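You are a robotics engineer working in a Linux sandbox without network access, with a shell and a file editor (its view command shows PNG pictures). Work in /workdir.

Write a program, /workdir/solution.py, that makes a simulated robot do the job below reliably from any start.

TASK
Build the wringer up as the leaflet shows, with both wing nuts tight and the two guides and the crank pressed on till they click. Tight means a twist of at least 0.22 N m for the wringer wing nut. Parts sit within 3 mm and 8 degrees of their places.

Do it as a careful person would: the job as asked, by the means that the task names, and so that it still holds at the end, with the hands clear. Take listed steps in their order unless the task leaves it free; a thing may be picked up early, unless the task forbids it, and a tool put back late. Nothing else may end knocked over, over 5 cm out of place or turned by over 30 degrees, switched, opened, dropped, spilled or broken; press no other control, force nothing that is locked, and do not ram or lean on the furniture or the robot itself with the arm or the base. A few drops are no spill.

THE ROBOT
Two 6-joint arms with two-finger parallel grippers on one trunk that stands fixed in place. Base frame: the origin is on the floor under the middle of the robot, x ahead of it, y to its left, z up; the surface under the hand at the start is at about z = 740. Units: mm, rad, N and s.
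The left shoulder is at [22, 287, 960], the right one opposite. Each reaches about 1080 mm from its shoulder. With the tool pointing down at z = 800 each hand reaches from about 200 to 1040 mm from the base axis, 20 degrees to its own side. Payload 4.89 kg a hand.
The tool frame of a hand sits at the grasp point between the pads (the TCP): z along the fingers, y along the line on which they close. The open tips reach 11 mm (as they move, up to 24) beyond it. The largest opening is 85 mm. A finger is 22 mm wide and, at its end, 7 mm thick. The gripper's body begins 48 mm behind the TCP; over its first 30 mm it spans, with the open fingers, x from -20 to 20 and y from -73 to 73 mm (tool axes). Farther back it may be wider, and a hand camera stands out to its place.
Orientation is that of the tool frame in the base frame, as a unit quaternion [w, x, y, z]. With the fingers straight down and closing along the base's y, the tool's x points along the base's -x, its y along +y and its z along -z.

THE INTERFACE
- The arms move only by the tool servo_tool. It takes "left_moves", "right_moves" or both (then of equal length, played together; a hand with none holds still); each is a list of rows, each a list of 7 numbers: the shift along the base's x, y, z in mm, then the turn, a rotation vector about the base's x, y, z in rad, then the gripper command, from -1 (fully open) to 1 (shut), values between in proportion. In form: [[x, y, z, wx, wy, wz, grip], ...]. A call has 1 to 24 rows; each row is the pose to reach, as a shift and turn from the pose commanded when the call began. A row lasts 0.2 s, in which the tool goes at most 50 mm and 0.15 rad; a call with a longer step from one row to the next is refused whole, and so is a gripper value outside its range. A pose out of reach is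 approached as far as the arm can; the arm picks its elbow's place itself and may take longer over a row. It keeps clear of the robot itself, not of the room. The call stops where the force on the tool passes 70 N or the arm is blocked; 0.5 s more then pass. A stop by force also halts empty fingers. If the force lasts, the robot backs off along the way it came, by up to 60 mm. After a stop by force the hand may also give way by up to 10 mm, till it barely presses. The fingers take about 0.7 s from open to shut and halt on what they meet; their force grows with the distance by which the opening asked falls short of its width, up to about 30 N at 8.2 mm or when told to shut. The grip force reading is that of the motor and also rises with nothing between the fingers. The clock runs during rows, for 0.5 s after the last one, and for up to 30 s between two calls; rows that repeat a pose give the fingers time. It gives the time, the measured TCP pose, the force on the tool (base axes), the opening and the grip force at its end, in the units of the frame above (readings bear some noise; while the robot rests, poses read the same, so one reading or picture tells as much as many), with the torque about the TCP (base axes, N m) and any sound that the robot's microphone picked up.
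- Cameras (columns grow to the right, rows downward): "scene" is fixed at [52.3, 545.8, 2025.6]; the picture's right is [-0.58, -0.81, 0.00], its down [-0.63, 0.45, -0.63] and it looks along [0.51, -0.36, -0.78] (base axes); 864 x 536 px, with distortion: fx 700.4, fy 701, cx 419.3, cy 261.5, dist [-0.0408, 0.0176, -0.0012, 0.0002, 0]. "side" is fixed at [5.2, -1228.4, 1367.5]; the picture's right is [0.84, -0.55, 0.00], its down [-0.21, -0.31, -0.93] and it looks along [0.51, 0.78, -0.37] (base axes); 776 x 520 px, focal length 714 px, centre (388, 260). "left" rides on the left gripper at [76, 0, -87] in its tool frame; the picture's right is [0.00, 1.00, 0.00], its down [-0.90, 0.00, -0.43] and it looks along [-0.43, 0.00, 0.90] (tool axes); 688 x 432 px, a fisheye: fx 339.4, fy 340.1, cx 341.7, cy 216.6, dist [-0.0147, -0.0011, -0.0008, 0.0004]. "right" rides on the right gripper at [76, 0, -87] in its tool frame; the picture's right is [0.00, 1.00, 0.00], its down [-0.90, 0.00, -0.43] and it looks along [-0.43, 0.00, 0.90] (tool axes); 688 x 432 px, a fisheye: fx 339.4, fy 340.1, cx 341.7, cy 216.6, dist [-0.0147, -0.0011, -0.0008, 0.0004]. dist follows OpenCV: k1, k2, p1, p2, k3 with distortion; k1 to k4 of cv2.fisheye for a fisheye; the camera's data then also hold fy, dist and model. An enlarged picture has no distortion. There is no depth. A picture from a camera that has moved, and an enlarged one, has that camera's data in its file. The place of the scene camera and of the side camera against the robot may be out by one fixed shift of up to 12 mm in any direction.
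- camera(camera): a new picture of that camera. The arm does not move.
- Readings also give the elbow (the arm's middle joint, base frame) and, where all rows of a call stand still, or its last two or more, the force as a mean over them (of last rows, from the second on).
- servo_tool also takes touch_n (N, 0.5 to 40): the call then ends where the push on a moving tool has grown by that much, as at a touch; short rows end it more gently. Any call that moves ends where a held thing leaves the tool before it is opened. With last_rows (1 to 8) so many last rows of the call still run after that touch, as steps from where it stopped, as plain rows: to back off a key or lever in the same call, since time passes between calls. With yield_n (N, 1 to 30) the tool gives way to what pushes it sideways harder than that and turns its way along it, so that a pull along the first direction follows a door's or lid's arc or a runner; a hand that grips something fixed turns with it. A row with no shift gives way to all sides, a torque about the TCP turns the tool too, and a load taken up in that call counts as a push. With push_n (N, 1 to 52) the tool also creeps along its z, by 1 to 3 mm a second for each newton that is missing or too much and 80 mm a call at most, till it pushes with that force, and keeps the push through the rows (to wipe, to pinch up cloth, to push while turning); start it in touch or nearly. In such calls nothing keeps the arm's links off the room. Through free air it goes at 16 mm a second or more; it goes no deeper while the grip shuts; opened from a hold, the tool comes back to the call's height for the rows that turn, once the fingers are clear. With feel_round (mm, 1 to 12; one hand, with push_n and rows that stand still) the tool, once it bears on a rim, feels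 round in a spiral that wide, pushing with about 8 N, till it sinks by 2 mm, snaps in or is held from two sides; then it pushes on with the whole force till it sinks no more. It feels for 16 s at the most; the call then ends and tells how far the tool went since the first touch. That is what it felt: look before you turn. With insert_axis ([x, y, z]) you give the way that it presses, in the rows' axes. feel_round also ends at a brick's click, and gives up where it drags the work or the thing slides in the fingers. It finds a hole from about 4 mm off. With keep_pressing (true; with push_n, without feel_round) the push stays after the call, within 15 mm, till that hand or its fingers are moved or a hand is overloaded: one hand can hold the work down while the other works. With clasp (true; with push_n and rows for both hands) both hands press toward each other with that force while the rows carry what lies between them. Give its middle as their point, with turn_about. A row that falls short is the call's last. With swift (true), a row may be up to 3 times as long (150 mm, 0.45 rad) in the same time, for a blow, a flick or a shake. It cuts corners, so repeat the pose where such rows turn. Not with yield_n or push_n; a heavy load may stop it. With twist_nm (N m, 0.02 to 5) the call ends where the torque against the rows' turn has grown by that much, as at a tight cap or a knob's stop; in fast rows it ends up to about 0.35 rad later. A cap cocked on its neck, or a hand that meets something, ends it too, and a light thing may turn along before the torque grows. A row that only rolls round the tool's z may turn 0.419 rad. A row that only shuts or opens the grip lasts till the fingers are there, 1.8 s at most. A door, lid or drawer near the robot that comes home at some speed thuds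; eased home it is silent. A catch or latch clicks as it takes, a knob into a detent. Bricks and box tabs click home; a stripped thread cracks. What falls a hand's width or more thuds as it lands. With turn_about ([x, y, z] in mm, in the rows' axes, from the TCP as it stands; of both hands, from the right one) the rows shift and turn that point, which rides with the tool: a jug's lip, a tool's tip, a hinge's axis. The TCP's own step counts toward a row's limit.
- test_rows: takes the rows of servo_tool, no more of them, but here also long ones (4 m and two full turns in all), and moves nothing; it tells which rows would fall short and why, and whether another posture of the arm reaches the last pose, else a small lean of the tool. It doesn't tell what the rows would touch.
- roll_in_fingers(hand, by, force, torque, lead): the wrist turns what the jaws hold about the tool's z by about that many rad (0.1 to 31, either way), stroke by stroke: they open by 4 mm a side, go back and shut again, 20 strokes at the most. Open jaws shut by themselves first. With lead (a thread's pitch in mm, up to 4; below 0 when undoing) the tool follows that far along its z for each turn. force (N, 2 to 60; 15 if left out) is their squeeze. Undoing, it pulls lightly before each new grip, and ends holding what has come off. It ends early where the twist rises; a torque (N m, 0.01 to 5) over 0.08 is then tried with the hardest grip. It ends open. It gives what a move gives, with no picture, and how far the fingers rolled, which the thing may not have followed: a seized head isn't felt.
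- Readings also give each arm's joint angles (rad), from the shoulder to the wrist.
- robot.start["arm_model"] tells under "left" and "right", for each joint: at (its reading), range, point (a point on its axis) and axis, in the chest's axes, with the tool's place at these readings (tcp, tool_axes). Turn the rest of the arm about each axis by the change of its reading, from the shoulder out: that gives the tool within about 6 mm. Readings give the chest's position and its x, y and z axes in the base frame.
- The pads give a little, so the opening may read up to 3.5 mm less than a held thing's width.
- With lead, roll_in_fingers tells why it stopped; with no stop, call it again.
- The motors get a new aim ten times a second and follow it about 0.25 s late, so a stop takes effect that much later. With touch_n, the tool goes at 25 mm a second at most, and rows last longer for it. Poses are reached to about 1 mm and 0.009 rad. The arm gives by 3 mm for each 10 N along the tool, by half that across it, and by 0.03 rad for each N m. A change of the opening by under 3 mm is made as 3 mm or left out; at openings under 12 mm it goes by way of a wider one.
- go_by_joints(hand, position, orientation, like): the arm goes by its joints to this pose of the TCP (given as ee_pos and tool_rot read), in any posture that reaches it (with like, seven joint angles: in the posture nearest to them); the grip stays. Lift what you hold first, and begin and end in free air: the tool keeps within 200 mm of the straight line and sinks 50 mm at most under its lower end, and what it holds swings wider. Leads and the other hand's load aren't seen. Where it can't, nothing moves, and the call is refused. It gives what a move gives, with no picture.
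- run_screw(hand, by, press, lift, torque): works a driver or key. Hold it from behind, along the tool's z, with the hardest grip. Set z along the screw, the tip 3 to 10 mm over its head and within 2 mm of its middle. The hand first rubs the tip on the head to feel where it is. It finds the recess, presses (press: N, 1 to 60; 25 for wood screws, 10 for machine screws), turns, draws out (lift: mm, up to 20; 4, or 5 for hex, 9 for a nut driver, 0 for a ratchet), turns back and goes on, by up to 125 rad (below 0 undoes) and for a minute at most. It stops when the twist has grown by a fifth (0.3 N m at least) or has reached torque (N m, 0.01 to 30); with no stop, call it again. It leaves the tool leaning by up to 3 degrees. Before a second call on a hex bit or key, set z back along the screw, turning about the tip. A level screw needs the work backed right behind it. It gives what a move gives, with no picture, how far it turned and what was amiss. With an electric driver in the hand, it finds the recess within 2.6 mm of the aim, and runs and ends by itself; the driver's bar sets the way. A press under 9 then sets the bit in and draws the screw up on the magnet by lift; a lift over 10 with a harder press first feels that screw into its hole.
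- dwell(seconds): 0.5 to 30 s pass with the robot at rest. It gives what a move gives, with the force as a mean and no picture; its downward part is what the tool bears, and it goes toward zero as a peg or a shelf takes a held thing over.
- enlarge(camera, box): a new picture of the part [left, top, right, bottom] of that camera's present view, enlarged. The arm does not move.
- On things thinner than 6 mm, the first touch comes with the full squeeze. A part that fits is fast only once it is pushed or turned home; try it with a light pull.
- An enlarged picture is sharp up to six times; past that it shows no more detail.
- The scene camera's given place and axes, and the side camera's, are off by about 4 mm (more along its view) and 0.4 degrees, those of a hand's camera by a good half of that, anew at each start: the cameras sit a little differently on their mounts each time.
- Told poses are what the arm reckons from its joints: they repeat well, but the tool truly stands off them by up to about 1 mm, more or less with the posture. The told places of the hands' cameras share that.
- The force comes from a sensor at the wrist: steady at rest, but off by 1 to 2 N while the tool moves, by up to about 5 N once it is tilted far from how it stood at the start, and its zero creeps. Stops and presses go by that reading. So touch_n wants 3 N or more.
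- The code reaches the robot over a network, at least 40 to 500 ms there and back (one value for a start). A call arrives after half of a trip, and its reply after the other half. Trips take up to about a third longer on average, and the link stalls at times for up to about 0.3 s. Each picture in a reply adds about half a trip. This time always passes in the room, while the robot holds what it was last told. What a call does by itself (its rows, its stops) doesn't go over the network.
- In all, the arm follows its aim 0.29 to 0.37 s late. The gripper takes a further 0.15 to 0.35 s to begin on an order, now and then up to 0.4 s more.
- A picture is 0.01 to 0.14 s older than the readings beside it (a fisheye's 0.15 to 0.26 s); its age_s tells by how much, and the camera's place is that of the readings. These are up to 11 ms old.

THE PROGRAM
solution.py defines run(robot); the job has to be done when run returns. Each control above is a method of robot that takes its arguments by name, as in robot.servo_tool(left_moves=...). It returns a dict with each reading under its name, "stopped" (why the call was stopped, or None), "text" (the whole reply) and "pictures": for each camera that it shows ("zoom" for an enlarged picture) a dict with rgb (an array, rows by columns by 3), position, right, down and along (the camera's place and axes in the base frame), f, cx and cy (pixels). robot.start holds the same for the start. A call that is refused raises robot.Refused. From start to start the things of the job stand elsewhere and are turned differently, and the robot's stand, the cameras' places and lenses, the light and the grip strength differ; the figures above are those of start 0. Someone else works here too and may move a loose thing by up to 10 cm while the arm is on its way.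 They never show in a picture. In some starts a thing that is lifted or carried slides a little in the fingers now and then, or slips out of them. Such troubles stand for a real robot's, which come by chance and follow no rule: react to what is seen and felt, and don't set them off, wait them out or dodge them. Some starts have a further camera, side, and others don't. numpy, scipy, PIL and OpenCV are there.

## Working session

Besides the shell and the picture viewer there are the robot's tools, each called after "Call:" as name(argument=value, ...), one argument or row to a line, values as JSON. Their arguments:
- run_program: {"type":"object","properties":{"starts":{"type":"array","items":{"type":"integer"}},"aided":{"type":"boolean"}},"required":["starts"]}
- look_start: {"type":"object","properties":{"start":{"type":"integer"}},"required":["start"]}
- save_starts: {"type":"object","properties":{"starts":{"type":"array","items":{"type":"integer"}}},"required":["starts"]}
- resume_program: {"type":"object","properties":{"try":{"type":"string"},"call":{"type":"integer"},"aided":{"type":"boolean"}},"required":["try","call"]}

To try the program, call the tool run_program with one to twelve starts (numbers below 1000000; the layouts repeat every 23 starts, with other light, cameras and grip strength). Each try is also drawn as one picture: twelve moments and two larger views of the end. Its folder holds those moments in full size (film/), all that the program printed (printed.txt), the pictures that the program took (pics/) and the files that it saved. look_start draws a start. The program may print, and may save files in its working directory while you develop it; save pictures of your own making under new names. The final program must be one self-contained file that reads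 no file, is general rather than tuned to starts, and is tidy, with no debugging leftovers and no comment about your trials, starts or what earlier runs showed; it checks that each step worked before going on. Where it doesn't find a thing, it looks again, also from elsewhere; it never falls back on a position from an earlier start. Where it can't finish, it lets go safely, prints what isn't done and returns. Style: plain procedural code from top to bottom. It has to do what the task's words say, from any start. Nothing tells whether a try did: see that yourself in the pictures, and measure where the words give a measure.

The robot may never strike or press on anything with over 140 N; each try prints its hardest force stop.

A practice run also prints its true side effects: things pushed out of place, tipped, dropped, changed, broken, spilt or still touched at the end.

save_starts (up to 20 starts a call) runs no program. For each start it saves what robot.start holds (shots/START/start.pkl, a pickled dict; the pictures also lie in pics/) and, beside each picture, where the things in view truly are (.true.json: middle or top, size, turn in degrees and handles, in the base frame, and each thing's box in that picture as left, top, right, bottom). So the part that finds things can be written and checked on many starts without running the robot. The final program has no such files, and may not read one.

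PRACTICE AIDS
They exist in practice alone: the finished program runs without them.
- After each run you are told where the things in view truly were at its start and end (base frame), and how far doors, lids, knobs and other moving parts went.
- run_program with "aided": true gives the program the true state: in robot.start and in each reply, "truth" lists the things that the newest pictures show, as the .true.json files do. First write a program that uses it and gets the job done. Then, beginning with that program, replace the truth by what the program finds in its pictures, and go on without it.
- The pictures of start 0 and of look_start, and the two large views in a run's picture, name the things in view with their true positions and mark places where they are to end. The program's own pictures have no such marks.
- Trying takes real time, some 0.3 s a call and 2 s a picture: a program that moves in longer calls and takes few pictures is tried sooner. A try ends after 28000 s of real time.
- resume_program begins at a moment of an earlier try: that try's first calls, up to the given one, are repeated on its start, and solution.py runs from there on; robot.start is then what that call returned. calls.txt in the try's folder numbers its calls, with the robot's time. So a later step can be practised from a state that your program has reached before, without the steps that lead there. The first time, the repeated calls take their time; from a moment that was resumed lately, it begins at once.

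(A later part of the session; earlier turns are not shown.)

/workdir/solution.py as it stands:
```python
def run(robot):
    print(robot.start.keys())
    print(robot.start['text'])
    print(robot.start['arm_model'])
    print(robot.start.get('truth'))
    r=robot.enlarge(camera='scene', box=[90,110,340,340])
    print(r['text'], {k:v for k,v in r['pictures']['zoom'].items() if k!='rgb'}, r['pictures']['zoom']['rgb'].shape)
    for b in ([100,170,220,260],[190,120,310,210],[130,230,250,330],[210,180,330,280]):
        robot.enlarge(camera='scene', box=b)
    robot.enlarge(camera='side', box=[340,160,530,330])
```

View /workdir/runs/002_start0/pics/001_zoom.png

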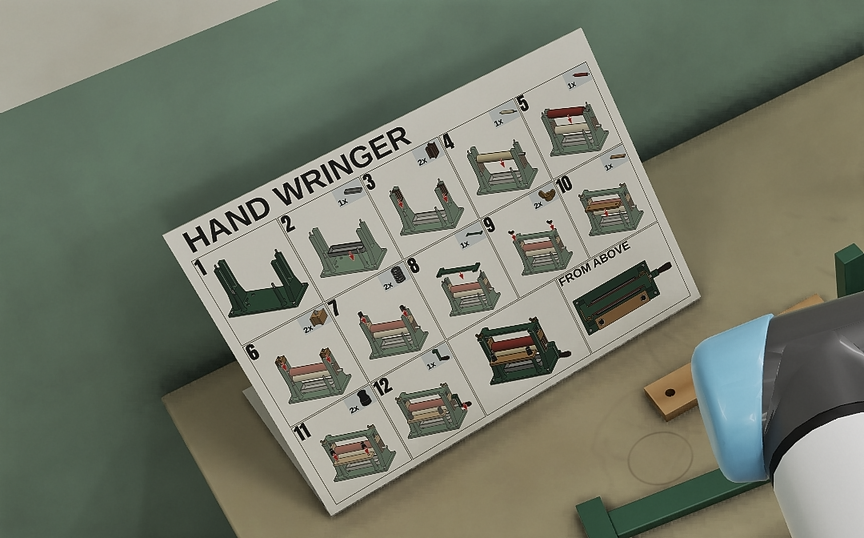

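View /workdir/runs/002_start0/pics/002_zoom.png

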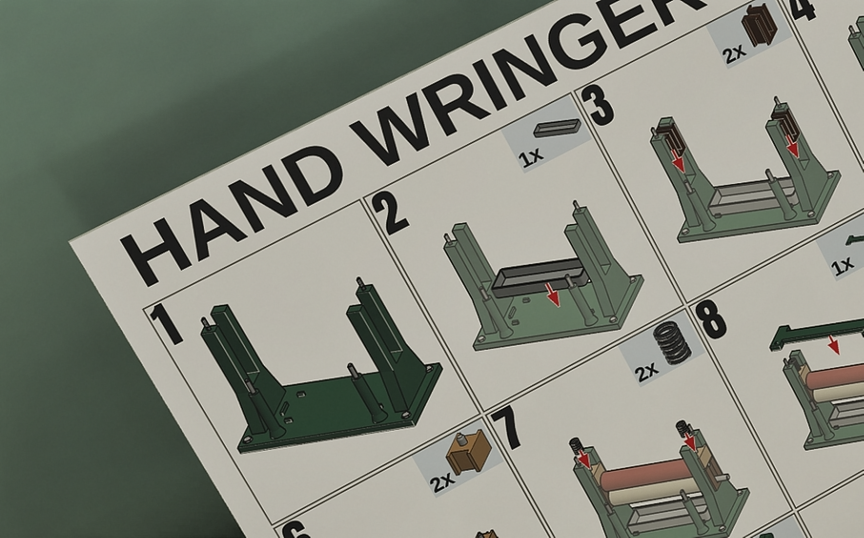

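View /workdir/runs/002_start0/pics/006_zoom.png

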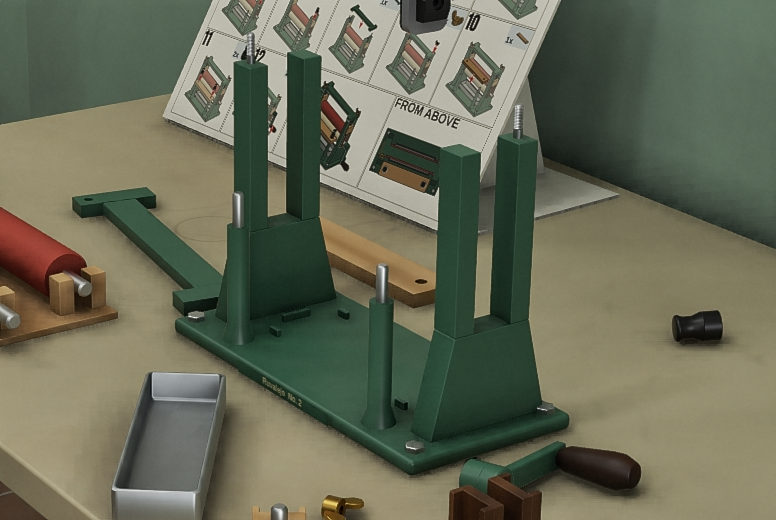

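```bash
cd /workdir; cat > mont.py <<'E'
import sys,cv2,numpy as np
def mont(files,out,cols=2,w=None):
    ims=[cv2.imread(f) if isinstance(f,str) else f for f in files]
    if w: ims=[cv2.resize(i,(w,int(i.shape[0]*w/i.shape[1])),interpolation=cv2.INTER_AREA) for i in ims]
    H=max(i.shape[0] for i in ims);W=max(i.shape[1] for i in ims)
    rows=(len(ims)+cols-1)//cols
    M=np.zeros((rows*H,cols*W,3),np.uint8)
    for k,i in enumerate(ims):
        M[k//cols*H:k//cols*H+i.shape[0],k%cols*W:k%cols*W+i.shape[1]]=i
    cv2.imwrite(out,M)
if __name__=='__main__':
    mont(sys.argv[4:],sys.argv[1],int(sys.argv[2]),int(sys.argv[3]) or None)
E
python3 mont.py pics/m1.png 3 660 shots/{1,2,3,4,5,6,7,8,9}/pics/000_scene.png
python3 mont.py pics/m2.png 3 660 shots/{10,11,12,13,14,15,16,17,18,19}/pics/000_scene.png
python3 - <<'E'
import pickle,json
for s in range(20):
    d=pickle.load(open(f'shots/{s}/start.pkl','rb'))
    print(s,list(d['pictures']),d['left_ee_pos'],d['right_ee_pos'],d['chest position'],d['chest axes'][0],d['pictures']['scene']['position'],d['pictures']['left']['rgb'].shape,d['pictures']['left']['f'],d['pictures']['left'].get('model'))
    th={}
    for c in d['pictures']:
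        for t in json.load(open(f'shots/{s}/pics/000_{c}.true.json'))['things']:
            th[(t['name'],tuple(t['centre']))]=t
    print('   ',len(th),' | '.join(f"{t['name'].split()[-2][:4]}{t['name'].split()[-1][:4]} {int(t['centre'][0])},{int(t['centre'][1])},{int(t['centre'][2])} y{int(t['yaw'])} t{t['tilt']}" for t in th.values()))
E
```

```text
0 ['scene', 'right', 'left', 'side'] [541.6, 143.9, 1135.1] [594.8, -427.7, 1121.3] [0.0, 0.0, 960.0] [1.0, 0.0, 0.0] [  52.3  545.8 2025.6] (432, 688, 3) 339.4 fisheye
    16 driptrou 661,-141,752 y-128 t0 | axlebloc 623,-443,768 y-36 t0 | axlebloc 736,-375,768 y-90 t0 | drivroll 658,216,766 y180 t90 | toproll 732,230,766 y0 t90 | presbloc 650,-588,760 y0 t0 | presbloc 640,-296,760 y146 t0 | coilspri 838,-505,756 y-66 t0 | coilspri 736,-609,756 y119 t0 | topyoke 855,189,746 y-100 t0 | feedboar 973,87,746 y-90 t0 | wingnut 721,-486,748 y-129 t90 | wingnut 704,-268,748 y29 t90 | clotguid 1088,-178,751 y150 t94 | clotguid 871,-576,751 y166 t94 | wrincran 836,-311,753 y17 t86
1 ['scene', 'right', 'left', 'side'] [461.9, 108.2, 1191.5] [463.6, -314.8, 1117.1] [-0.1, -0.1, 960.0] [1.0, 0.0, 0.0] [ 598.3  590.6 1784.3] (432, 688, 3) 339.4 fisheye
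    16 driptrou 674,11,752 y-7 t0 | axlebloc 753,-448,768 y4 t0 | axlebloc 703,-170,768 y-85 t0 | drivroll 658,216,766 y180 t90 | toproll 732,230,766 y0 t90 | presbloc 831,-606,760 y78 t0 | presbloc 1023,-309,760 y77 t0 | coilspri 1052,-249,756 y75 t0 | coilspri 780,-522,756 y11 t0 | topyoke 909,248,746 y25 t0 | feedboar 979,39,746 y-80 t0 | wingnut 946,-226,748 y179 t90 | wingnut 703,-235,748 y-5 t90 | clotguid 849,-277,751 y78 t94 | clotguid 709,-549,751 y5 t94 | wrincran 855,-442,753 y-6 t86
2 ['scene', 'right', 'left', 'side'] [533.0, 283.3, 1149.6] [456.8, -127.8, 1187.4] [0.0, -0.0, 959.8] [1.0, 0.0, 0.0] [ 748.3 -723.8 1757.6] (432, 688, 3) 339.4 fisheye
    16 driptrou 684,78,752 y38 t0 | axlebloc 719,-336,768 y-113 t0 | axlebloc 735,-487,768 y105 t0 | drivroll 658,316,766 y180 t90 | toproll 732,330,766 y0 t90 | presbloc 964,-488,760 y-32 t0 | presbloc 751,-113,760 y13 t0 | coilspri 689,-255,756 y-175 t0 | coilspri 780,-239,756 y-78 t0 | topyoke 884,406,746 y110 t0 | feedboar 1030,88,746 y-161 t0 | wingnut 938,-344,748 y-109 t90 | wingnut 621,-186,748 y158 t90 | clotguid 1019,-159,751 y-110 t94 | clotguid 896,-330,751 y-94 t94 | wrincran 875,-203,753 y16 t86
3 ['scene', 'right', 'left', 'side'] [474.4, 21.4, 1157.5] [600.1, -482.1, 1160.6] [-0.1, 0.0, 960.0] [1.0, 0.0, 0.0] [ 721.7 -950.7 1725.6] (432, 688, 3) 339.4 fisheye
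    16 driptrou 690,-140,752 y-69 t0 | axlebloc 825,-326,768 y150 t0 | axlebloc 906,-673,768 y38 t0 | drivroll 658,166,766 y180 t90 | toproll 732,180,766 y0 t90 | presbloc 983,-239,760 y-117 t0 | presbloc 681,-664,760 y101 t0 | coilspri 638,-390,756 y-144 t0 | coilspri 794,-470,756 y-71 t0 | topyoke 812,185,746 y-87 t0 | feedboar 933,216,746 y-105 t0 | wingnut 957,-129,748 y-111 t90 | wingnut 689,-499,748 y105 t90 | clotguid 843,-583,751 y95 t94 | clotguid 632,-599,751 y41 t94 | wrincran 984,-455,753 y1 t86
4 ['scene', 'right', 'left', 'side'] [513.9, 223.7, 1134.1] [543.3, -137.3, 1133.6] [-0.1, 0.0, 960.0] [1.0, 0.0, 0.0] [ 472.5 1106.6 1899.1] (432, 688, 3) 339.4 fisheye
    16 driptrou 676,49,752 y-92 t0 | axlebloc 739,-197,768 y-146 t0 | axlebloc 771,-355,768 y157 t0 | drivroll 658,366,766 y180 t90 | toproll 732,380,766 y0 t90 | presbloc 748,14,760 y174 t0 | presbloc 648,-85,760 y-88 t0 | coilspri 740,-261,756 y49 t0 | coilspri 864,-349,756 y-95 t0 | topyoke 834,342,746 y-91 t0 | feedboar 944,320,746 y75 t0 | wingnut 822,-117,748 y118 t90 | wingnut 914,-154,748 y-63 t90 | clotguid 903,-422,751 y120 t94 | clotguid 980,-341,751 y148 t94 | wrincran 1018,-130,753 y12 t86
5 ['scene', 'right', 'left', 'side'] [471.4, 53.4, 1179.4] [612.1, -419.5, 1164.4] [-0.0, -0.1, 960.1] [1.0, 0.0, 0.0] [ 344.8  725.6 1520.3] (432, 688, 3) 339.4 fisheye
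    16 driptrou 676,-273,752 y81 t0 | axlebloc 630,-53,768 y59 t0 | axlebloc 792,-475,768 y72 t0 | drivroll 658,216,766 y180 t90 | toproll 732,230,766 y0 t90 | presbloc 1068,-356,760 y33 t0 | presbloc 812,-592,760 y-160 t0 | coilspri 664,-591,756 y-145 t0 | coilspri 622,-477,756 y-171 t0 | topyoke 826,240,746 y-90 t0 | feedboar 934,317,746 y-111 t0 | wingnut 782,-330,748 y175 t90 | wingnut 867,-510,748 y-47 t90 | clotguid 810,-266,751 y-144 t94 | clotguid 977,-190,751 y-20 t94 | wrincran 892,-381,753 y-23 t86
6 ['scene', 'right', 'left', 'side'] [472.2, 46.1, 1168.2] [532.5, -338.8, 1192.1] [0.0, -0.0, 959.9] [1.0, 0.0, 0.0] [   75.1 -1177.2  1760.2] (432, 688, 3) 339.4 fisheye
    16 driptrou 680,-243,752 y77 t0 | axlebloc 777,-521,768 y-89 t0 | axlebloc 968,-372,768 y151 t0 | drivroll 658,166,766 y180 t90 | toproll 732,180,766 y0 t90 | presbloc 775,-677,760 y-87 t0 | presbloc 637,-436,760 y-150 t0 | coilspri 965,-441,756 y-156 t0 | coilspri 650,-377,756 y-159 t0 | topyoke 836,155,746 y-93 t0 | feedboar 939,178,746 y104 t0 | wingnut 700,-619,748 y-132 t90 | wingnut 864,-563,748 y25 t90 | clotguid 698,-421,751 y-29 t94 | clotguid 935,-497,751 y-149 t94 | wrincran 858,-402,753 y16 t86
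7 ['scene', 'right', 'left', 'side'] [498.0, 257.3, 1151.2] [515.4, -220.3, 1181.7] [-0.0, 0.0, 959.9] [1.0, 0.0, 0.0] [ 532.9  906.7 1541.2] (432, 688, 3) 339.4 fisheye
    16 driptrou 632,21,752 y-93 t0 | axlebloc 745,56,768 y110 t0 | axlebloc 687,-229,768 y-22 t0 | drivroll 658,366,766 y180 t90 | toproll 732,380,766 y0 t90 | presbloc 1016,29,760 y-18 t0 | presbloc 976,-167,760 y-4 t0 | coilspri 912,-282,756 y3 t0 | coilspri 785,-290,756 y98 t0 | topyoke 820,414,746 y-88 t0 | feedboar 927,287,746 y98 t0 | wingnut 630,-105,748 y-110 t90 | wingnut 707,-129,748 y-60 t90 | clotguid 732,-329,751 y-144 t94 | clotguid 786,-348,751 y-136 t94 | wrincran 839,-164,753 y16 t86
8 ['scene', 'right', 'left', 'side'] [526.1, 584.5, 1185.0] [387.9, -17.7, 1181.0] [0.0, -0.1, 960.1] [1.0, 0.0, 0.0] [ 746.  -336.5 1712.8] (432, 688, 3) 339.4 fisheye
    16 driptrou 695,385,752 y-71 t0 | axlebloc 715,158,768 y103 t0 | axlebloc 646,-81,768 y-8 t0 | drivroll 658,666,766 y180 t90 | toproll 732,680,766 y0 t90 | presbloc 741,-45,760 y-39 t0 | presbloc 935,412,760 y-22 t0 | coilspri 733,100,756 y-131 t0 | coilspri 631,18,756 y-139 t0 | topyoke 812,664,746 y-87 t0 | feedboar 904,781,746 y82 t0 | wingnut 1020,295,748 y-134 t90 | wingnut 1016,-15,748 y70 t90 | clotguid 640,246,751 y47 t94 | clotguid 781,81,751 y155 t94 | wrincran 896,97,753 y-27 t86
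9 ['scene', 'right', 'left', 'side'] [522.8, 202.7, 1157.9] [573.7, -243.9, 1125.1] [-0.1, -0.0, 959.9] [1.0, 0.0, 0.0] [ 536.8  700.  1743.2] (432, 688, 3) 339.4 fisheye
    16 driptrou 644,-91,752 y78 t0 | axlebloc 708,-455,768 y127 t0 | axlebloc 834,-489,768 y-136 t0 | drivroll 658,266,766 y180 t90 | toproll 732,280,766 y0 t90 | presbloc 745,-18,760 y-5 t0 | presbloc 682,-354,760 y-141 t0 | coilspri 731,-139,756 y-73 t0 | coilspri 983,-416,756 y-133 t0 | topyoke 873,290,746 y-101 t0 | feedboar 983,-13,746 y117 t0 | wingnut 621,-434,748 y-27 t90 | wingnut 839,-307,748 y-97 t90 | clotguid 936,-558,751 y130 t94 | clotguid 891,-259,751 y-62 t94 | wrincran 1012,-300,753 y27 t86
10 ['scene', 'right', 'left', 'side'] [546.9, 295.7, 1094.9] [516.8, -216.4, 1128.1] [0.1, -0.0, 959.8] [1.0, 0.0, 0.0] [ 490.2  895.4 1591.5] (432, 688, 3) 339.4 fisheye
    16 driptrou 644,51,752 y-79 t0 | axlebloc 744,54,768 y-175 t0 | axlebloc 684,-92,768 y10 t0 | drivroll 658,366,766 y180 t90 | toproll 732,380,766 y0 t90 | presbloc 932,71,760 y165 t0 | presbloc 750,-113,760 y174 t0 | coilspri 680,-312,756 y12 t0 | coilspri 766,-280,756 y13 t0 | topyoke 818,370,746 y-90 t0 | feedboar 922,494,746 y-92 t0 | wingnut 755,-53,748 y51 t90 | wingnut 1007,-174,748 y-160 t90 | clotguid 653,-185,751 y29 t94 | clotguid 728,-358,751 y-46 t94 | wrincran 893,-259,753 y16 t86
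11 ['scene', 'right', 'left', 'side'] [554.2, 211.0, 1095.6] [506.7, -239.3, 1186.3] [-0.1, 0.0, 960.1] [1.0, 0.0, 0.0] [ 296.2 -737.  1554.2] (432, 688, 3) 339.4 fisheye
    16 driptrou 690,71,752 y-88 t0 | axlebloc 740,-441,768 y-25 t0 | axlebloc 678,-68,768 y-165 t0 | drivroll 658,366,766 y180 t90 | toproll 732,380,766 y0 t90 | presbloc 991,-35,760 y-130 t0 | presbloc 953,-285,760 y-111 t0 | coilspri 727,-331,756 y178 t0 | coilspri 861,-303,756 y-81 t0 | topyoke 916,389,746 y-176 t0 | feedboar 999,176,746 y-85 t0 | wingnut 870,-109,748 y165 t90 | wingnut 701,-149,748 y147 t90 | clotguid 637,-157,751 y172 t94 | clotguid 1059,-55,751 y-144 t94 | wrincran 851,-209,753 y10 t86
12 ['scene', 'right', 'left', 'side'] [468.2, 76.1, 1146.8] [633.9, -320.8, 1096.2] [-0.1, 0.1, 960.1] [1.0, 0.0, 0.0] [ 606.5  714.9 1684.1] (432, 688, 3) 339.4 fisheye
    16 driptrou 653,-145,752 y-90 t0 | axlebloc 788,-560,768 y-10 t0 | axlebloc 711,-582,768 y113 t0 | drivroll 658,216,766 y180 t90 | toproll 732,230,766 y0 t90 | presbloc 743,-77,760 y-5 t0 | presbloc 638,-417,760 y9 t0 | coilspri 594,-158,756 y64 t0 | coilspri 857,-291,756 y-51 t0 | topyoke 908,224,746 y-95 t0 | feedboar 1009,89,746 y-97 t0 | wingnut 721,-284,748 y146 t90 | wingnut 756,-206,748 y-28 t90 | clotguid 943,-282,751 y-63 t94 | clotguid 712,-439,751 y-135 t94 | wrincran 934,-381,753 y28 t86
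13 ['scene', 'right', 'left', 'side'] [539.3, 152.3, 1161.1] [448.3, -336.9, 1145.2] [0.1, 0.1, 960.1] [1.0, 0.0, 0.0] [ 493.5 -981.2 1638.2] (432, 688, 3) 339.4 fisheye
    16 driptrou 649,-89,752 y-92 t0 | axlebloc 686,-409,768 y140 t0 | axlebloc 759,-552,768 y86 t0 | drivroll 658,166,766 y180 t90 | toproll 732,180,766 y0 t90 | presbloc 943,-163,760 y-159 t0 | presbloc 664,-322,760 y-71 t0 | coilspri 645,-234,756 y118 t0 | coilspri 787,-617,756 y-31 t0 | topyoke 829,248,746 y-88 t0 | feedboar 957,192,746 y110 t0 | wingnut 915,-413,748 y14 t90 | wingnut 940,-329,748 y175 t90 | clotguid 1000,-541,751 y-70 t94 | clotguid 669,-673,751 y60 t94 | wrincran 817,-376,753 y-18 t86
14 ['scene', 'right', 'left', 'side'] [529.9, 182.3, 1171.0] [517.6, -296.8, 1086.3] [0.1, 0.0, 960.0] [1.0, 0.0, 0.0] [ 521.3  547.  1739.2] (432, 688, 3) 339.4 fisheye
    16 driptrou 731,-68,752 y97 t0 | axlebloc 649,-78,768 y165 t0 | axlebloc 674,-208,768 y73 t0 | drivroll 658,266,766 y180 t90 | toproll 732,280,766 y0 t90 | presbloc 966,-107,760 y83 t0 | presbloc 689,-282,760 y18 t0 | coilspri 922,-196,756 y177 t0 | coilspri 877,-281,756 y-174 t0 | topyoke 844,279,746 y-85 t0 | feedboar 952,259,746 y94 t0 | wingnut 746,-468,748 y-123 t90 | wingnut 705,-375,748 y-115 t90 | clotguid 1117,-312,751 y-87 t94 | clotguid 999,-376,751 y-60 t94 | wrincran 901,-365,753 y-14 t86
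15 ['scene', 'right', 'left', 'side'] [544.3, 132.8, 1119.2] [471.0, -303.0, 1136.6] [-0.1, -0.1, 960.1] [1.0, 0.0, 0.0] [ 416.1 -763.1 1822. ] (432, 688, 3) 339.4 fisheye
    16 driptrou 675,-103,752 y57 t0 | axlebloc 1025,-282,768 y110 t0 | axlebloc 828,-660,768 y131 t0 | drivroll 658,166,766 y180 t90 | toproll 732,180,766 y0 t90 | presbloc 722,-626,760 y177 t0 | presbloc 830,-346,760 y-179 t0 | coilspri 633,-456,756 y-81 t0 | coilspri 1005,-518,756 y139 t0 | topyoke 845,144,746 y-90 t0 | feedboar 976,7,746 y101 t0 | wingnut 762,-304,748 y24 t90 | wingnut 927,-269,748 y-48 t90 | clotguid 776,-365,751 y-78 t94 | clotguid 919,-381,751 y75 t94 | wrincran 845,-489,753 y-11 t86
16 ['scene', 'right', 'left', 'side'] [535.7, 164.9, 1089.4] [630.7, -350.5, 1128.1] [-0.0, -0.1, 959.9] [1.0, 0.0, 0.0] [ 666.8  778.5 1537.2] (432, 688, 3) 339.4 fisheye
    16 driptrou 687,-96,752 y122 t0 | axlebloc 862,-529,768 y-1 t0 | axlebloc 778,-358,768 y-159 t0 | drivroll 658,166,766 y180 t90 | toproll 732,180,766 y0 t90 | presbloc 710,-426,760 y95 t0 | presbloc 732,-562,760 y121 t0 | coilspri 822,-635,756 y155 t0 | coilspri 1053,-274,756 y-93 t0 | topyoke 842,170,746 y-104 t0 | feedboar 973,-108,746 y77 t0 | wingnut 661,-230,748 y-75 t90 | wingnut 926,-257,748 y105 t90 | clotguid 944,-549,751 y-67 t94 | clotguid 983,-366,751 y-29 t94 | wrincran 879,-424,753 y1 t86
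17 ['scene', 'right', 'left', 'side'] [547.9, 119.5, 1135.2] [539.1, -392.4, 1088.1] [-0.2, 0.1, 960.0] [1.0, 0.0, 0.0] [ 472.2 -715.4 1772.7] (432, 688, 3) 339.4 fisheye
    16 driptrou 716,-162,752 y-78 t0 | axlebloc 980,-244,768 y-87 t0 | axlebloc 665,-414,768 y-159 t0 | drivroll 658,216,766 y180 t90 | toproll 732,230,766 y0 t90 | presbloc 761,-469,760 y-83 t0 | presbloc 672,-331,760 y-178 t0 | coilspri 920,-218,756 y59 t0 | coilspri 812,-380,756 y5 t0 | topyoke 878,222,746 y-89 t0 | feedboar 998,267,746 y-107 t0 | wingnut 940,-477,748 y116 t90 | wingnut 862,-521,748 y107 t90 | clotguid 1036,-544,751 y96 t94 | clotguid 886,-290,751 y-83 t94 | wrincran 935,-385,753 y-1 t86
18 ['scene', 'right', 'left', 'side'] [503.8, 245.8, 1124.2] [532.1, -176.5, 1157.7] [0.1, -0.2, 960.1] [1.0, 0.0, 0.0] [ 554.7  773.2 1768.8] (432, 688, 3) 339.4 fisheye
    16 driptrou 681,-46,752 y-70 t0 | axlebloc 718,-183,768 y123 t0 | axlebloc 654,-483,768 y-74 t0 | drivroll 658,366,766 y180 t90 | toproll 732,380,766 y0 t90 | presbloc 685,171,760 y-84 t0 | presbloc 871,-150,760 y114 t0 | coilspri 675,-406,756 y-16 t0 | coilspri 997,-285,756 y171 t0 | topyoke 815,341,746 y-94 t0 | feedboar 955,417,746 y124 t0 | wingnut 739,-327,748 y24 t90 | wingnut 713,-246,748 y-159 t90 | clotguid 800,-287,751 y132 t94 | clotguid 800,-372,751 y56 t94 | wrincran 978,-190,753 y-21 t86
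19 ['scene', 'right', 'left', 'side'] [531.3, 177.4, 1157.3] [495.5, -262.1, 1191.2] [0.0, -0.0, 960.1] [1.0, 0.0, 0.0] [ 229.3 -701.  1464.9] (432, 688, 3) 339.4 fisheye
    16 driptrou 674,-29,752 y35 t0 | axlebloc 1008,-246,768 y-95 t0 | axlebloc 702,-402,768 y38 t0 | drivroll 658,216,766 y180 t90 | toproll 732,230,766 y0 t90 | presbloc 701,-266,760 y-155 t0 | presbloc 1045,-436,760 y-54 t0 | coilspri 635,-246,756 y32 t0 | coilspri 642,-297,756 y53 t0 | topyoke 866,307,746 y-77 t0 | feedboar 1013,-111,746 y-129 t0 | wingnut 639,-346,748 y-40 t90 | wingnut 668,-146,748 y84 t90 | clotguid 915,-292,751 y61 t94 | clotguid 834,-426,751 y-134 t94 | wrincran 824,-307,753 y-10 t86
```

View /workdir/pics/m1.png

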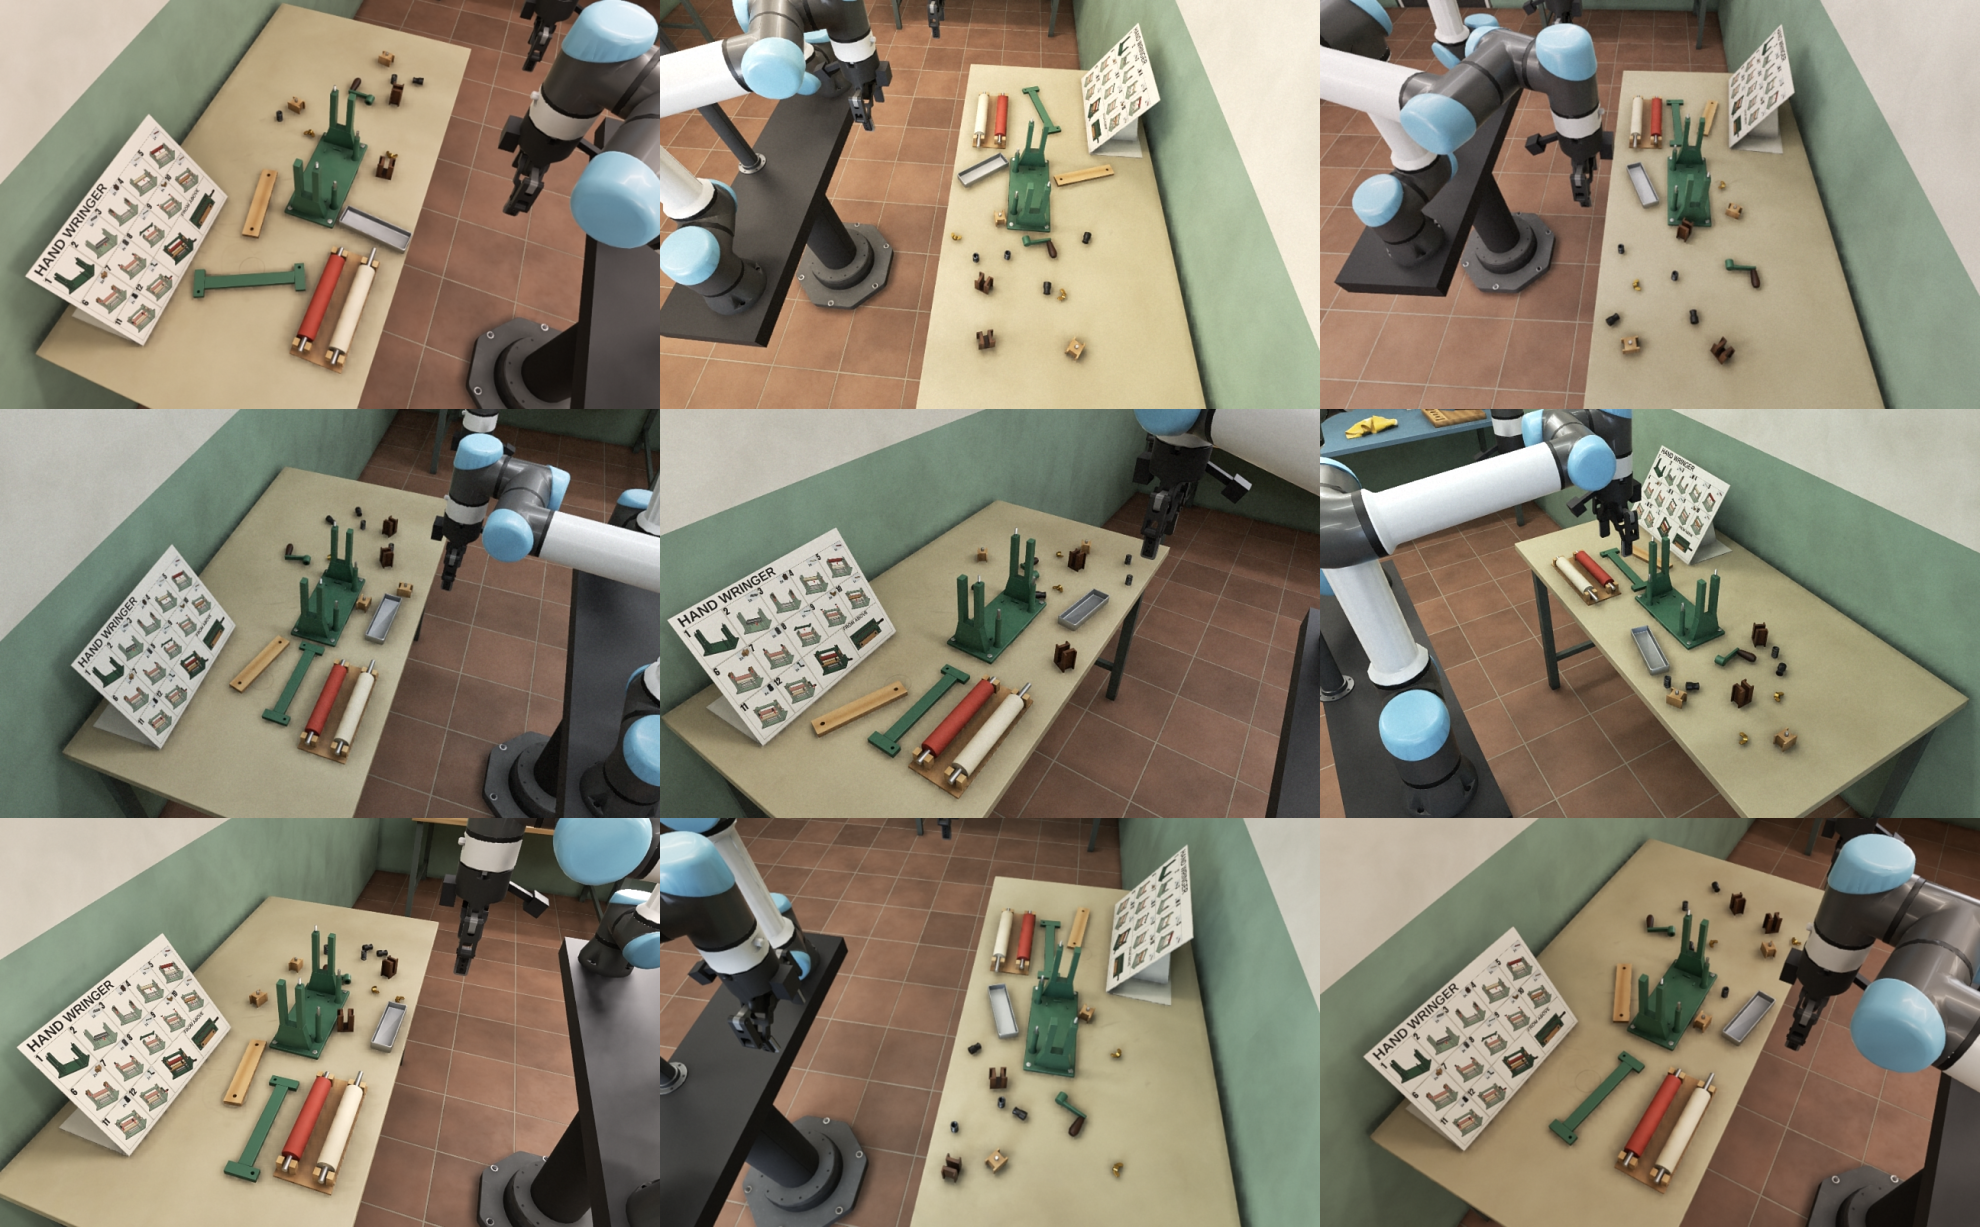

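View /workdir/pics/m2.png

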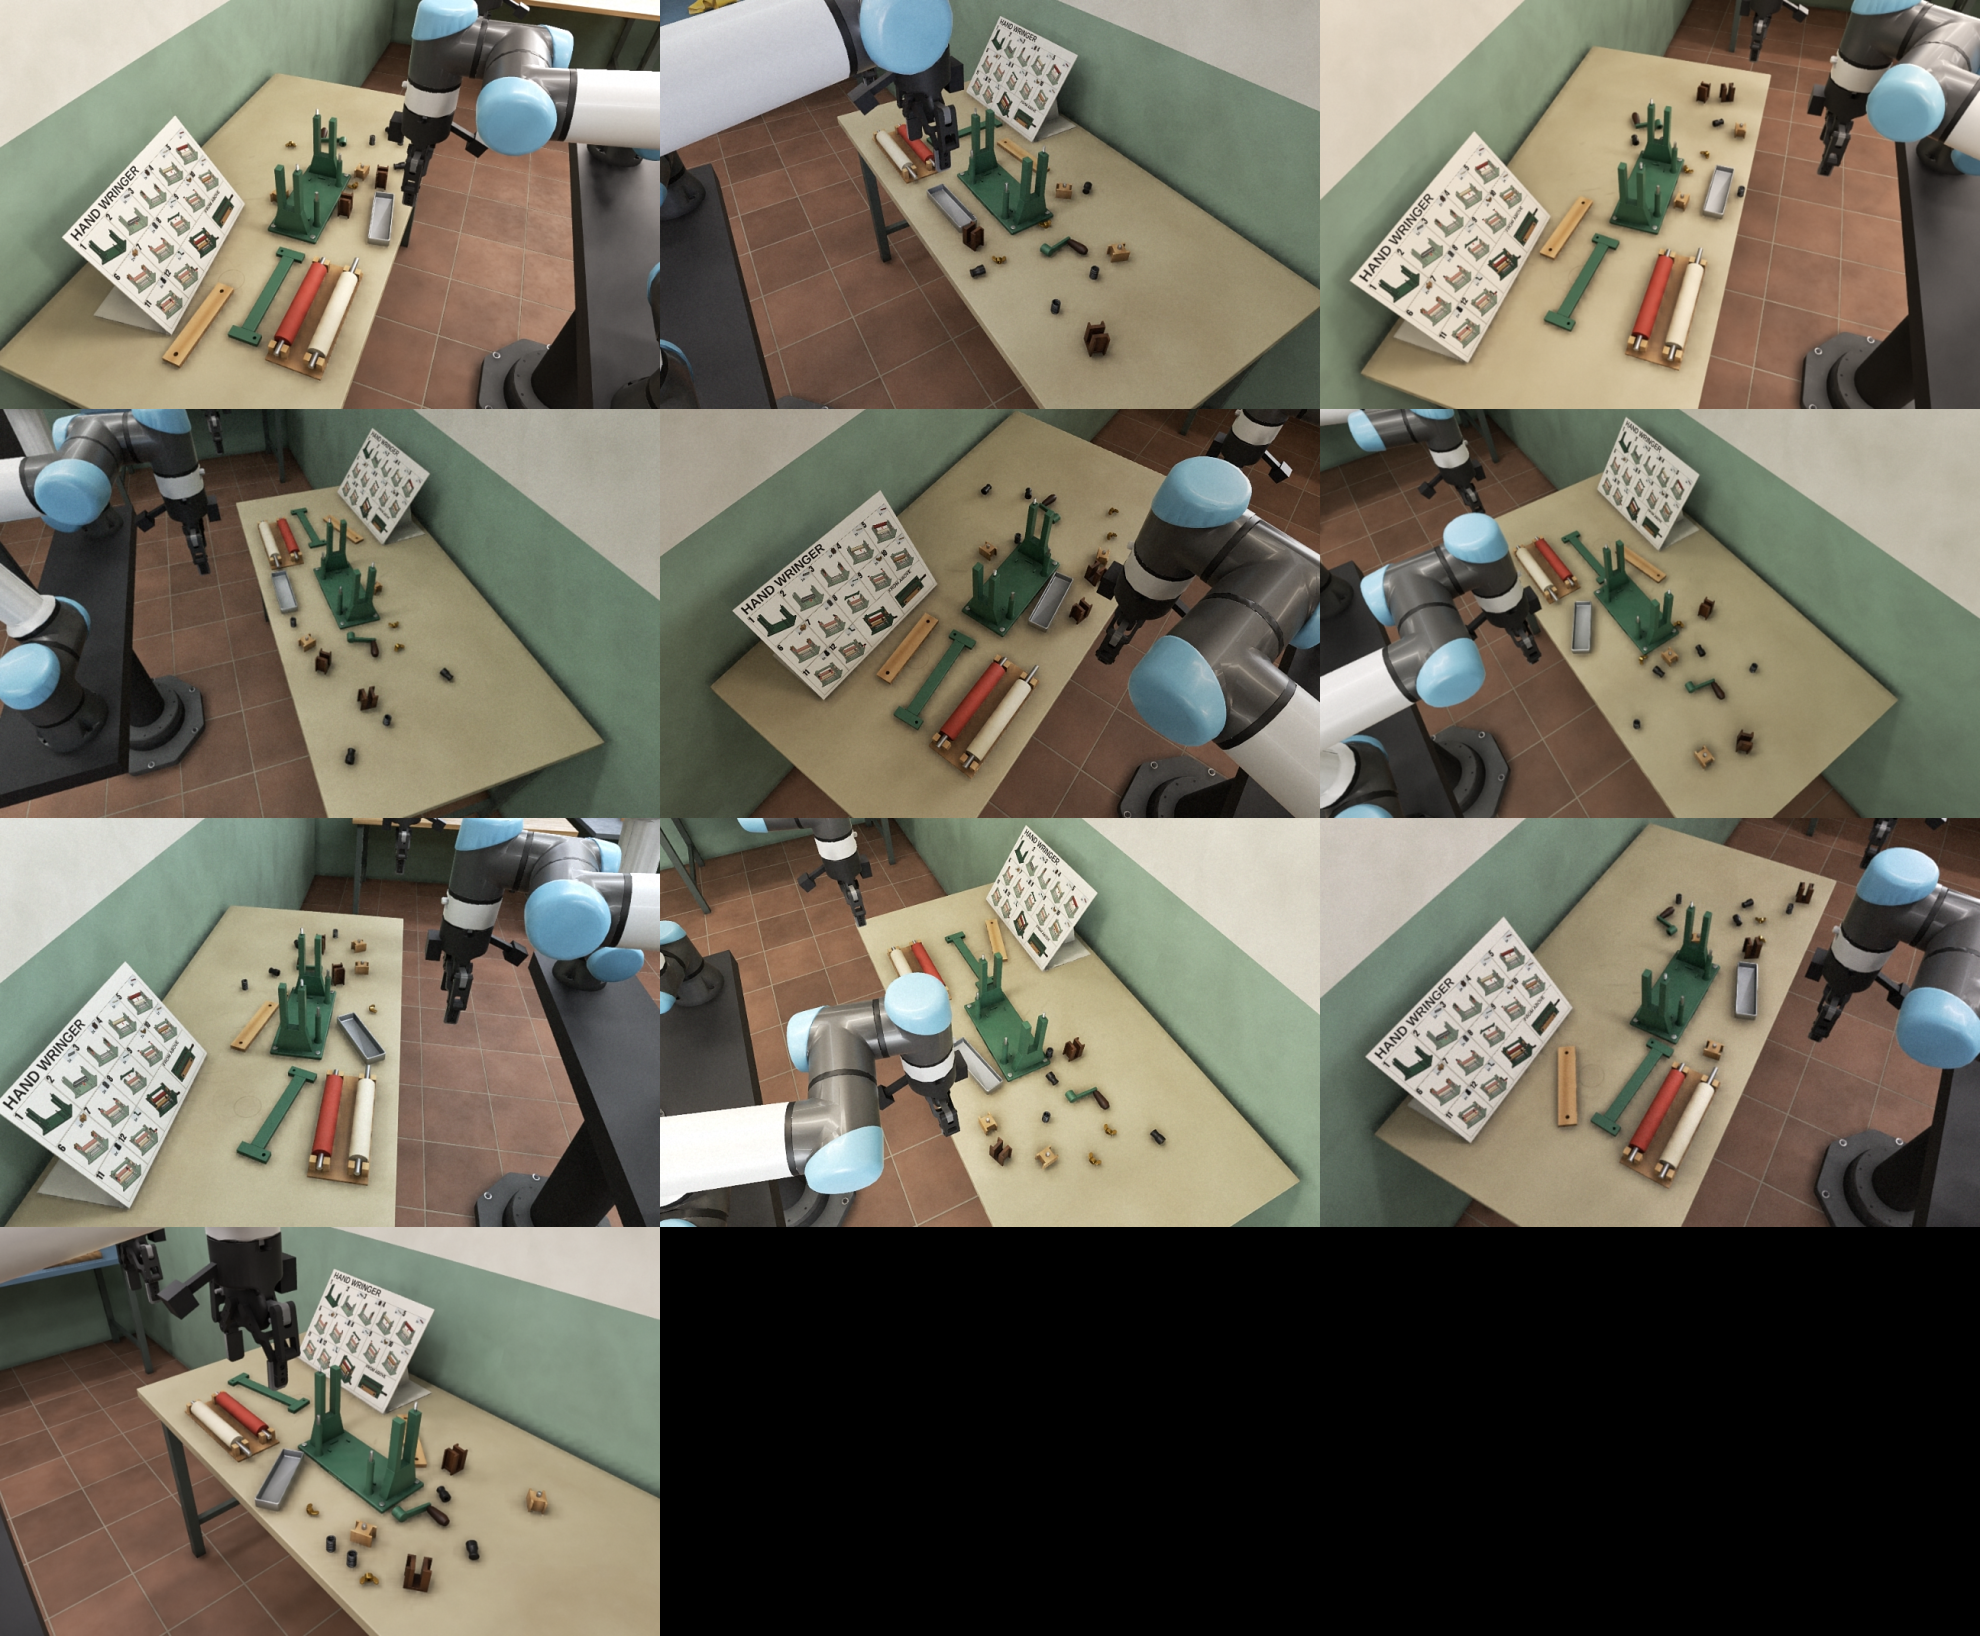

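```bash
mkdir -p /workdir/dev; cd /workdir; cat > dev/lib0.py <<'E'
import numpy as np, cv2, pickle, json
from scipy.spatial.transform import Rotation as Rot
np.set_printoptions(precision=2,suppress=True,linewidth=200)
S={}
def init(robot):
    S['robot']=robot; S['r']=dict(robot.start)
def call(name,**k):
    r=getattr(S['robot'],name)(**k)
    S['r'].update({a:b for a,b in r.items()})
    return r
def pos(h): return np.array(S['r'][h+'_ee_pos'],float)
def rot(h):
    q=S['r'][h+'_tool_rot']; return Rot.from_quat([q[1],q[2],q[3],q[0]]).as_matrix()
G={'left':-1,'right':-1}
def Rz(a): return Rot.from_euler('z',a,degrees=True).as_matrix()
def Ry(a): return Rot.from_euler('y',a,degrees=True).as_matrix()
def Rx(a): return Rot.from_euler('x',a,degrees=True).as_matrix()
DOWN=np.diag([-1.,1,-1])
def move(h,p,R=None,g=None,step=45,astep=0.14,hold=0,**k):
    if g is not None: G[h]=g
    if R is None: R=rot(h)
    d=np.array(p,float)-pos(h); w=Rot.from_matrix(R@rot(h).T).as_rotvec()
    n=int(max(1,np.ceil(np.linalg.norm(d)/step),np.ceil(np.linalg.norm(w)/astep)))
    i=0
    while i<n:
        m=min(24-hold,n-i)
        rows=[[*(d*j/n),*(w*j/n),G[h]] for j in range(1,m+1)]
        i+=m
        if i==n: rows+=[rows[-1]]*hold
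        r=call('servo_tool',**{h+'_moves':[[float(x) for x in a] for a in rows]},**k)
        if r['stopped']: print('STOP',r['stopped']); break
    return r
def grip(h,g):
    G[h]=g
    return call('servo_tool',**{h+'_moves':[[0,0,0,0,0,0,g]]})
CP=np.array([76,0,-87.]); CA=np.array([-0.4305,0,0.9026])
def look_pose(target,R,dist):
    return np.array(target,float)-R@(CP+CA*dist)
def project(pic,P):
    d=np.atleast_2d(P)-pic['position']
    x,y,z=d@pic['right'],d@pic['down'],d@pic['along']
    if pic.get('model')=='fisheye':
        r=np.hypot(x,y)+1e-9; t=np.arctan2(r,z); k=pic['dist']
        td=t*(1+k[0]*t**2+k[1]*t**4+k[2]*t**6+k[3]*t**8)
        u,v=x/r*td,y/r*td
    else: u,v=x/z,y/z
    return np.c_[pic['cx']+pic['f']*u,pic['cy']+pic.get('fy',pic['f'])*v]
def zoom(cam,z,c=(344,216),size=(688,432)):
    w,h=size[0]/z/2,size[1]/z/2
    cx=min(max(c[0],w),size[0]-w); cy=min(max(c[1],h),size[1]-h)
    return call('enlarge',camera=cam,box=[int(round(v)) for v in (cx-w,cy-h,cx+w,cy+h)])['pictures']['zoom']
def save(name,pic):
    cv2.imwrite(name+'.png',pic['rgb'][:,:,::-1])
    json.dump({**{k:np.asarray(v).tolist() for k,v in pic.items() if k!='rgb'},**{h+k:np.asarray(S['r'][h+k]).tolist() for h in ('left','right') for k in ('_ee_pos','_tool_rot','_opening','_joint angles')}},open(name+'.json','w'))
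E
cat > dev/e1.py <<'E'
def run(robot):
    init(robot)
    T=robot.start['truth']
    r=move('left',[700,300,1100],Ry(-35)@DOWN)
    print(r['text'],r['pictures'].keys(), r['left_ee_pos'],r['left_tool_rot'])
    r=move('left',[860,300,1000],Ry(-35)@DOWN)
    save('leaf',call('camera',camera='left')['pictures']['left'])
    for i,x in enumerate((170,260,350,440,530)):
        for j,y in enumerate((110,180,250,320)):
            save(f'leaf_{i}_{j}',zoom('left',5,(x,y)))
    move('left',[600,400,1100],DOWN)
    for i,t in enumerate(T):
        if t['centre'][1]<-100 and t['centre'][0]<1000:
            for k,yaw in enumerate((0,70)):
                R=Rz(yaw)@Ry(-10)@DOWN
                p=look_pose(t['centre'],R,330)
                r=move('right',p,R)
                print(t['name'],pos('right')-p,Rot.from_matrix(R@rot('right').T).as_rotvec()*1000)
                save(f'p{i}_{k}',zoom('right',6 if max(t['size'])<100 else 3))
E
cat dev/lib0.py dev/e1.py > solution.py
```

```text
(no output)
```

Call:
run_program(
  starts=[0],
  aided=true,
)

```text
start 0: the program ran to its end; ended at 93 s after 68 calls; force stops 0; side effects: none; picture: runs/003_start0/film.png
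truly, at the start (base frame, mm): drip trough middle [661.0, -141.0, 752.0], turned -128.0 degrees; forked axle block middle [623.0, -443.0, 768.0], turned -36.0 degrees; forked axle block middle [736.0, -375.0, 768.0], turned -90.0 degrees; cream driven roller middle [658.0, 216.0, 766.0], turned 180.0 degrees; red top roller middle [732.0, 230.0, 766.0], turned 0.0 degrees; pale pressure block middle [650.0, -588.0, 760.0], turned 0.0 degrees; pale pressure block middle [640.0, -296.0, 760.0], turned 146.0 degrees; steel coil spring middle [838.0, -505.0, 756.0], turned -66.0 degrees; steel coil spring middle [736.0, -609.0, 756.0], turned 119.0 degrees; green top yoke middle [855.0, 189.0, 746.0], turned -100.0 degrees; beech feed board middle [973.0, 87.0, 746.0], turned -90.0 degrees; wringer wing nut middle [721.0, -486.0, 748.0], turned -129.0 degrees; wringer wing nut middle [704.0, -268.0, 748.0], turned 29.0 degrees; black cloth guide middle [1088.0, -178.0, 751.0], turned 150.0 degrees; black cloth guide middle [871.0, -576.0, 751.0], turned 166.0 degrees; wringer crank middle [836.0, -311.0, 753.0], turned 17.0 degrees
truly, at the end (base frame, mm): drip trough middle [661.0, -141.0, 752.0], turned -128.0 degrees; forked axle block middle [623.0, -443.0, 768.0], turned -36.0 degrees; forked axle block middle [736.0, -375.0, 768.0], turned -90.0 degrees; cream driven roller middle [658.0, 216.0, 766.0], turned 180.0 degrees; red top roller middle [732.0, 230.0, 766.0], turned 0.0 degrees; pale pressure block middle [650.0, -588.0, 760.0], turned 0.0 degrees; pale pressure block middle [640.0, -296.0, 760.0], turned 146.0 degrees; steel coil spring middle [838.0, -505.0, 756.0], turned -66.0 degrees; steel coil spring middle [736.0, -609.0, 756.0], turned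 119.0 degrees; green top yoke middle [855.0, 189.0, 746.0], turned -100.0 degrees; beech feed board middle [973.0, 87.0, 746.0], turned -90.0 degrees; wringer wing nut middle [721.0, -486.0, 748.0], turned -129.0 degrees; wringer wing nut middle [704.0, -268.0, 748.0], turned 29.0 degrees; black cloth guide middle [1088.0, -178.0, 751.0], turned 150.0 degrees; black cloth guide middle [871.0, -576.0, 751.0], turned 166.0 degrees; wringer crank middle [836.0, -311.0, 753.0], turned 17.0 degrees
time_s: 2.1
left_ee_pos: [699.6, 299.9, 1099.9]
left_tool_rot: [0.297, 0.002, 0.955, -0.003]
left_ft_force: [-0.8, -0.5, 1.5]
left_ft_torque: [0.12, 0.15, 0.16]
left_opening: 85.1
left_grip_force: 0.1
left_joint angles: [-0.031, 0.117, 0.0, 1.819, 2.539, 1.546, -0.026]
left_elbow: [110.1, 415.0, 1381.9]
right_ee_pos: [594.9, -427.7, 1121.2]
right_tool_rot: [0.001, -0.001, 1.0, 0.0]
right_ft_force: [0.5, -0.1, -0.1]
right_ft_torque: [-0.01, 0.07, 0.0]
right_opening: 85.1
right_grip_force: 0.0
right_joint angles: [-0.267, 0.061, 0.0, 1.564, 1.627, 1.571, -0.269]
right_elbow: [87.0, -420.1, 1383.8]
left joints allow a turn about the tool's z of: [2.967, -2.967]
chest position: [0.1, 0.1, 960.0]
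chest axes: [[1.0, 0.0, -0.0001], [0.0, 1.0, 0.0], [0.0001, 0.0, 1.0]] dict_keys([]) [699.6, 299.9, 1099.9] [0.297, 0.002, 0.955, -0.003]
drip trough [-0.52 -0.2  -0.48] [ 1.64 -2.27  4.16]
drip trough [0.68 0.24 0.22] [-2.66 -2.39 -6.91]
forked axle block [-0.62 -0.4  -0.18] [-2.34 -0.28  3.81]
forked axle block [0.18 0.54 0.32] [-0.28  3.72  0.9 ]
forked axle block [-0.12 -0.2  -0.58] [-3.81 -0.28 -2.34]
forked axle block [ 0.18 -0.66  0.42] [ 2.15  0.55 -0.93]
pale pressure block [-0.22  0.6   0.12] [3.81 1.72 2.34]
pale pressure block [ 0.08 -0.36  0.42] [-2.21  0.14 -3.89]
pale pressure block [-0.42  0.6  -0.48] [3.98 3.71 0.35]
pale pressure block [ 0.38 -0.36  0.22] [ 0.99 -5.34  2.99]
steel coil spring [ 0.48 -0.1   0.22] [ 1.82 -4.26  2.17]
steel coil spring [-0.92  0.04 -0.08] [-4.03 -1.34  0.38]
steel coil spring [ 0.48  0.3  -0.38] [ 4.33  5.7  -3.64]
steel coil spring [ 0.08 -0.06  0.42] [ 5.58 -4.34 -1.23]
wringer wing nut [-0.32 -0.3  -0.08] [5.98 1.72 0.52]
wringer wing nut [0.18 0.44 0.42] [-0.01 -3.6   1.46]
wringer wing nut [-0.22 -0.1  -0.38] [-2.17 -2.27  1.82]
wringer wing nut [0.58 0.04 0.62] [-0.01 -3.6   1.46]
black cloth guide [-0.22  0.   -1.18] [ 4.16  1.72 -1.64]
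black cloth guide [-0.22 -0.06  0.32] [ 0.42 -0.45 -2.21]
wringer crank [-0.02  0.6   0.42] [3.81 3.71 2.34]
wringer crank [-0.12 -0.16 -0.18] [ 1.17 -4.99 -1.41]
```

```bash
cd /workdir; ls runs/003_start0 | head -80 | tr '\n' ' '; cd runs/003_start0; python3 ../../mont.py ../../pics/m1.png 3 0 p{0,1,2,5,6,7}_?.png;  python3 ../../mont.py ../../pics/m2.png 3 0 p{8,11,12,14,15}_?.png leaf.png
```

```text
calls.txt film film.png leaf.json leaf.png leaf_0_0.json leaf_0_0.png leaf_0_1.json leaf_0_1.png leaf_0_2.json leaf_0_2.png leaf_0_3.json leaf_0_3.png leaf_1_0.json leaf_1_0.png leaf_1_1.json leaf_1_1.png leaf_1_2.json leaf_1_2.png leaf_1_3.json leaf_1_3.png leaf_2_0.json leaf_2_0.png leaf_2_1.json leaf_2_1.png leaf_2_2.json leaf_2_2.png leaf_2_3.json leaf_2_3.png leaf_3_0.json leaf_3_0.png leaf_3_1.json leaf_3_1.png leaf_3_2.json leaf_3_2.png leaf_3_3.json leaf_3_3.png leaf_4_0.json leaf_4_0.png leaf_4_1.json leaf_4_1.png leaf_4_2.json leaf_4_2.png leaf_4_3.json leaf_4_3.png p0_0.json p0_0.png p0_1.json p0_1.png p11_0.json p11_0.png p11_1.json p11_1.png p12_0.json p12_0.png p12_1.json p12_1.png p14_0.json p14_0.png p14_1.json p14_1.png p15_0.json p15_0.png p15_1.json p15_1.png p1_0.json p1_0.png p1_1.json p1_1.png p2_0.json p2_0.png p2_1.json p2_1.png p5_0.json p5_0.png p5_1.json p5_1.png p6_0.json p6_0.png p6_1.json 
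```

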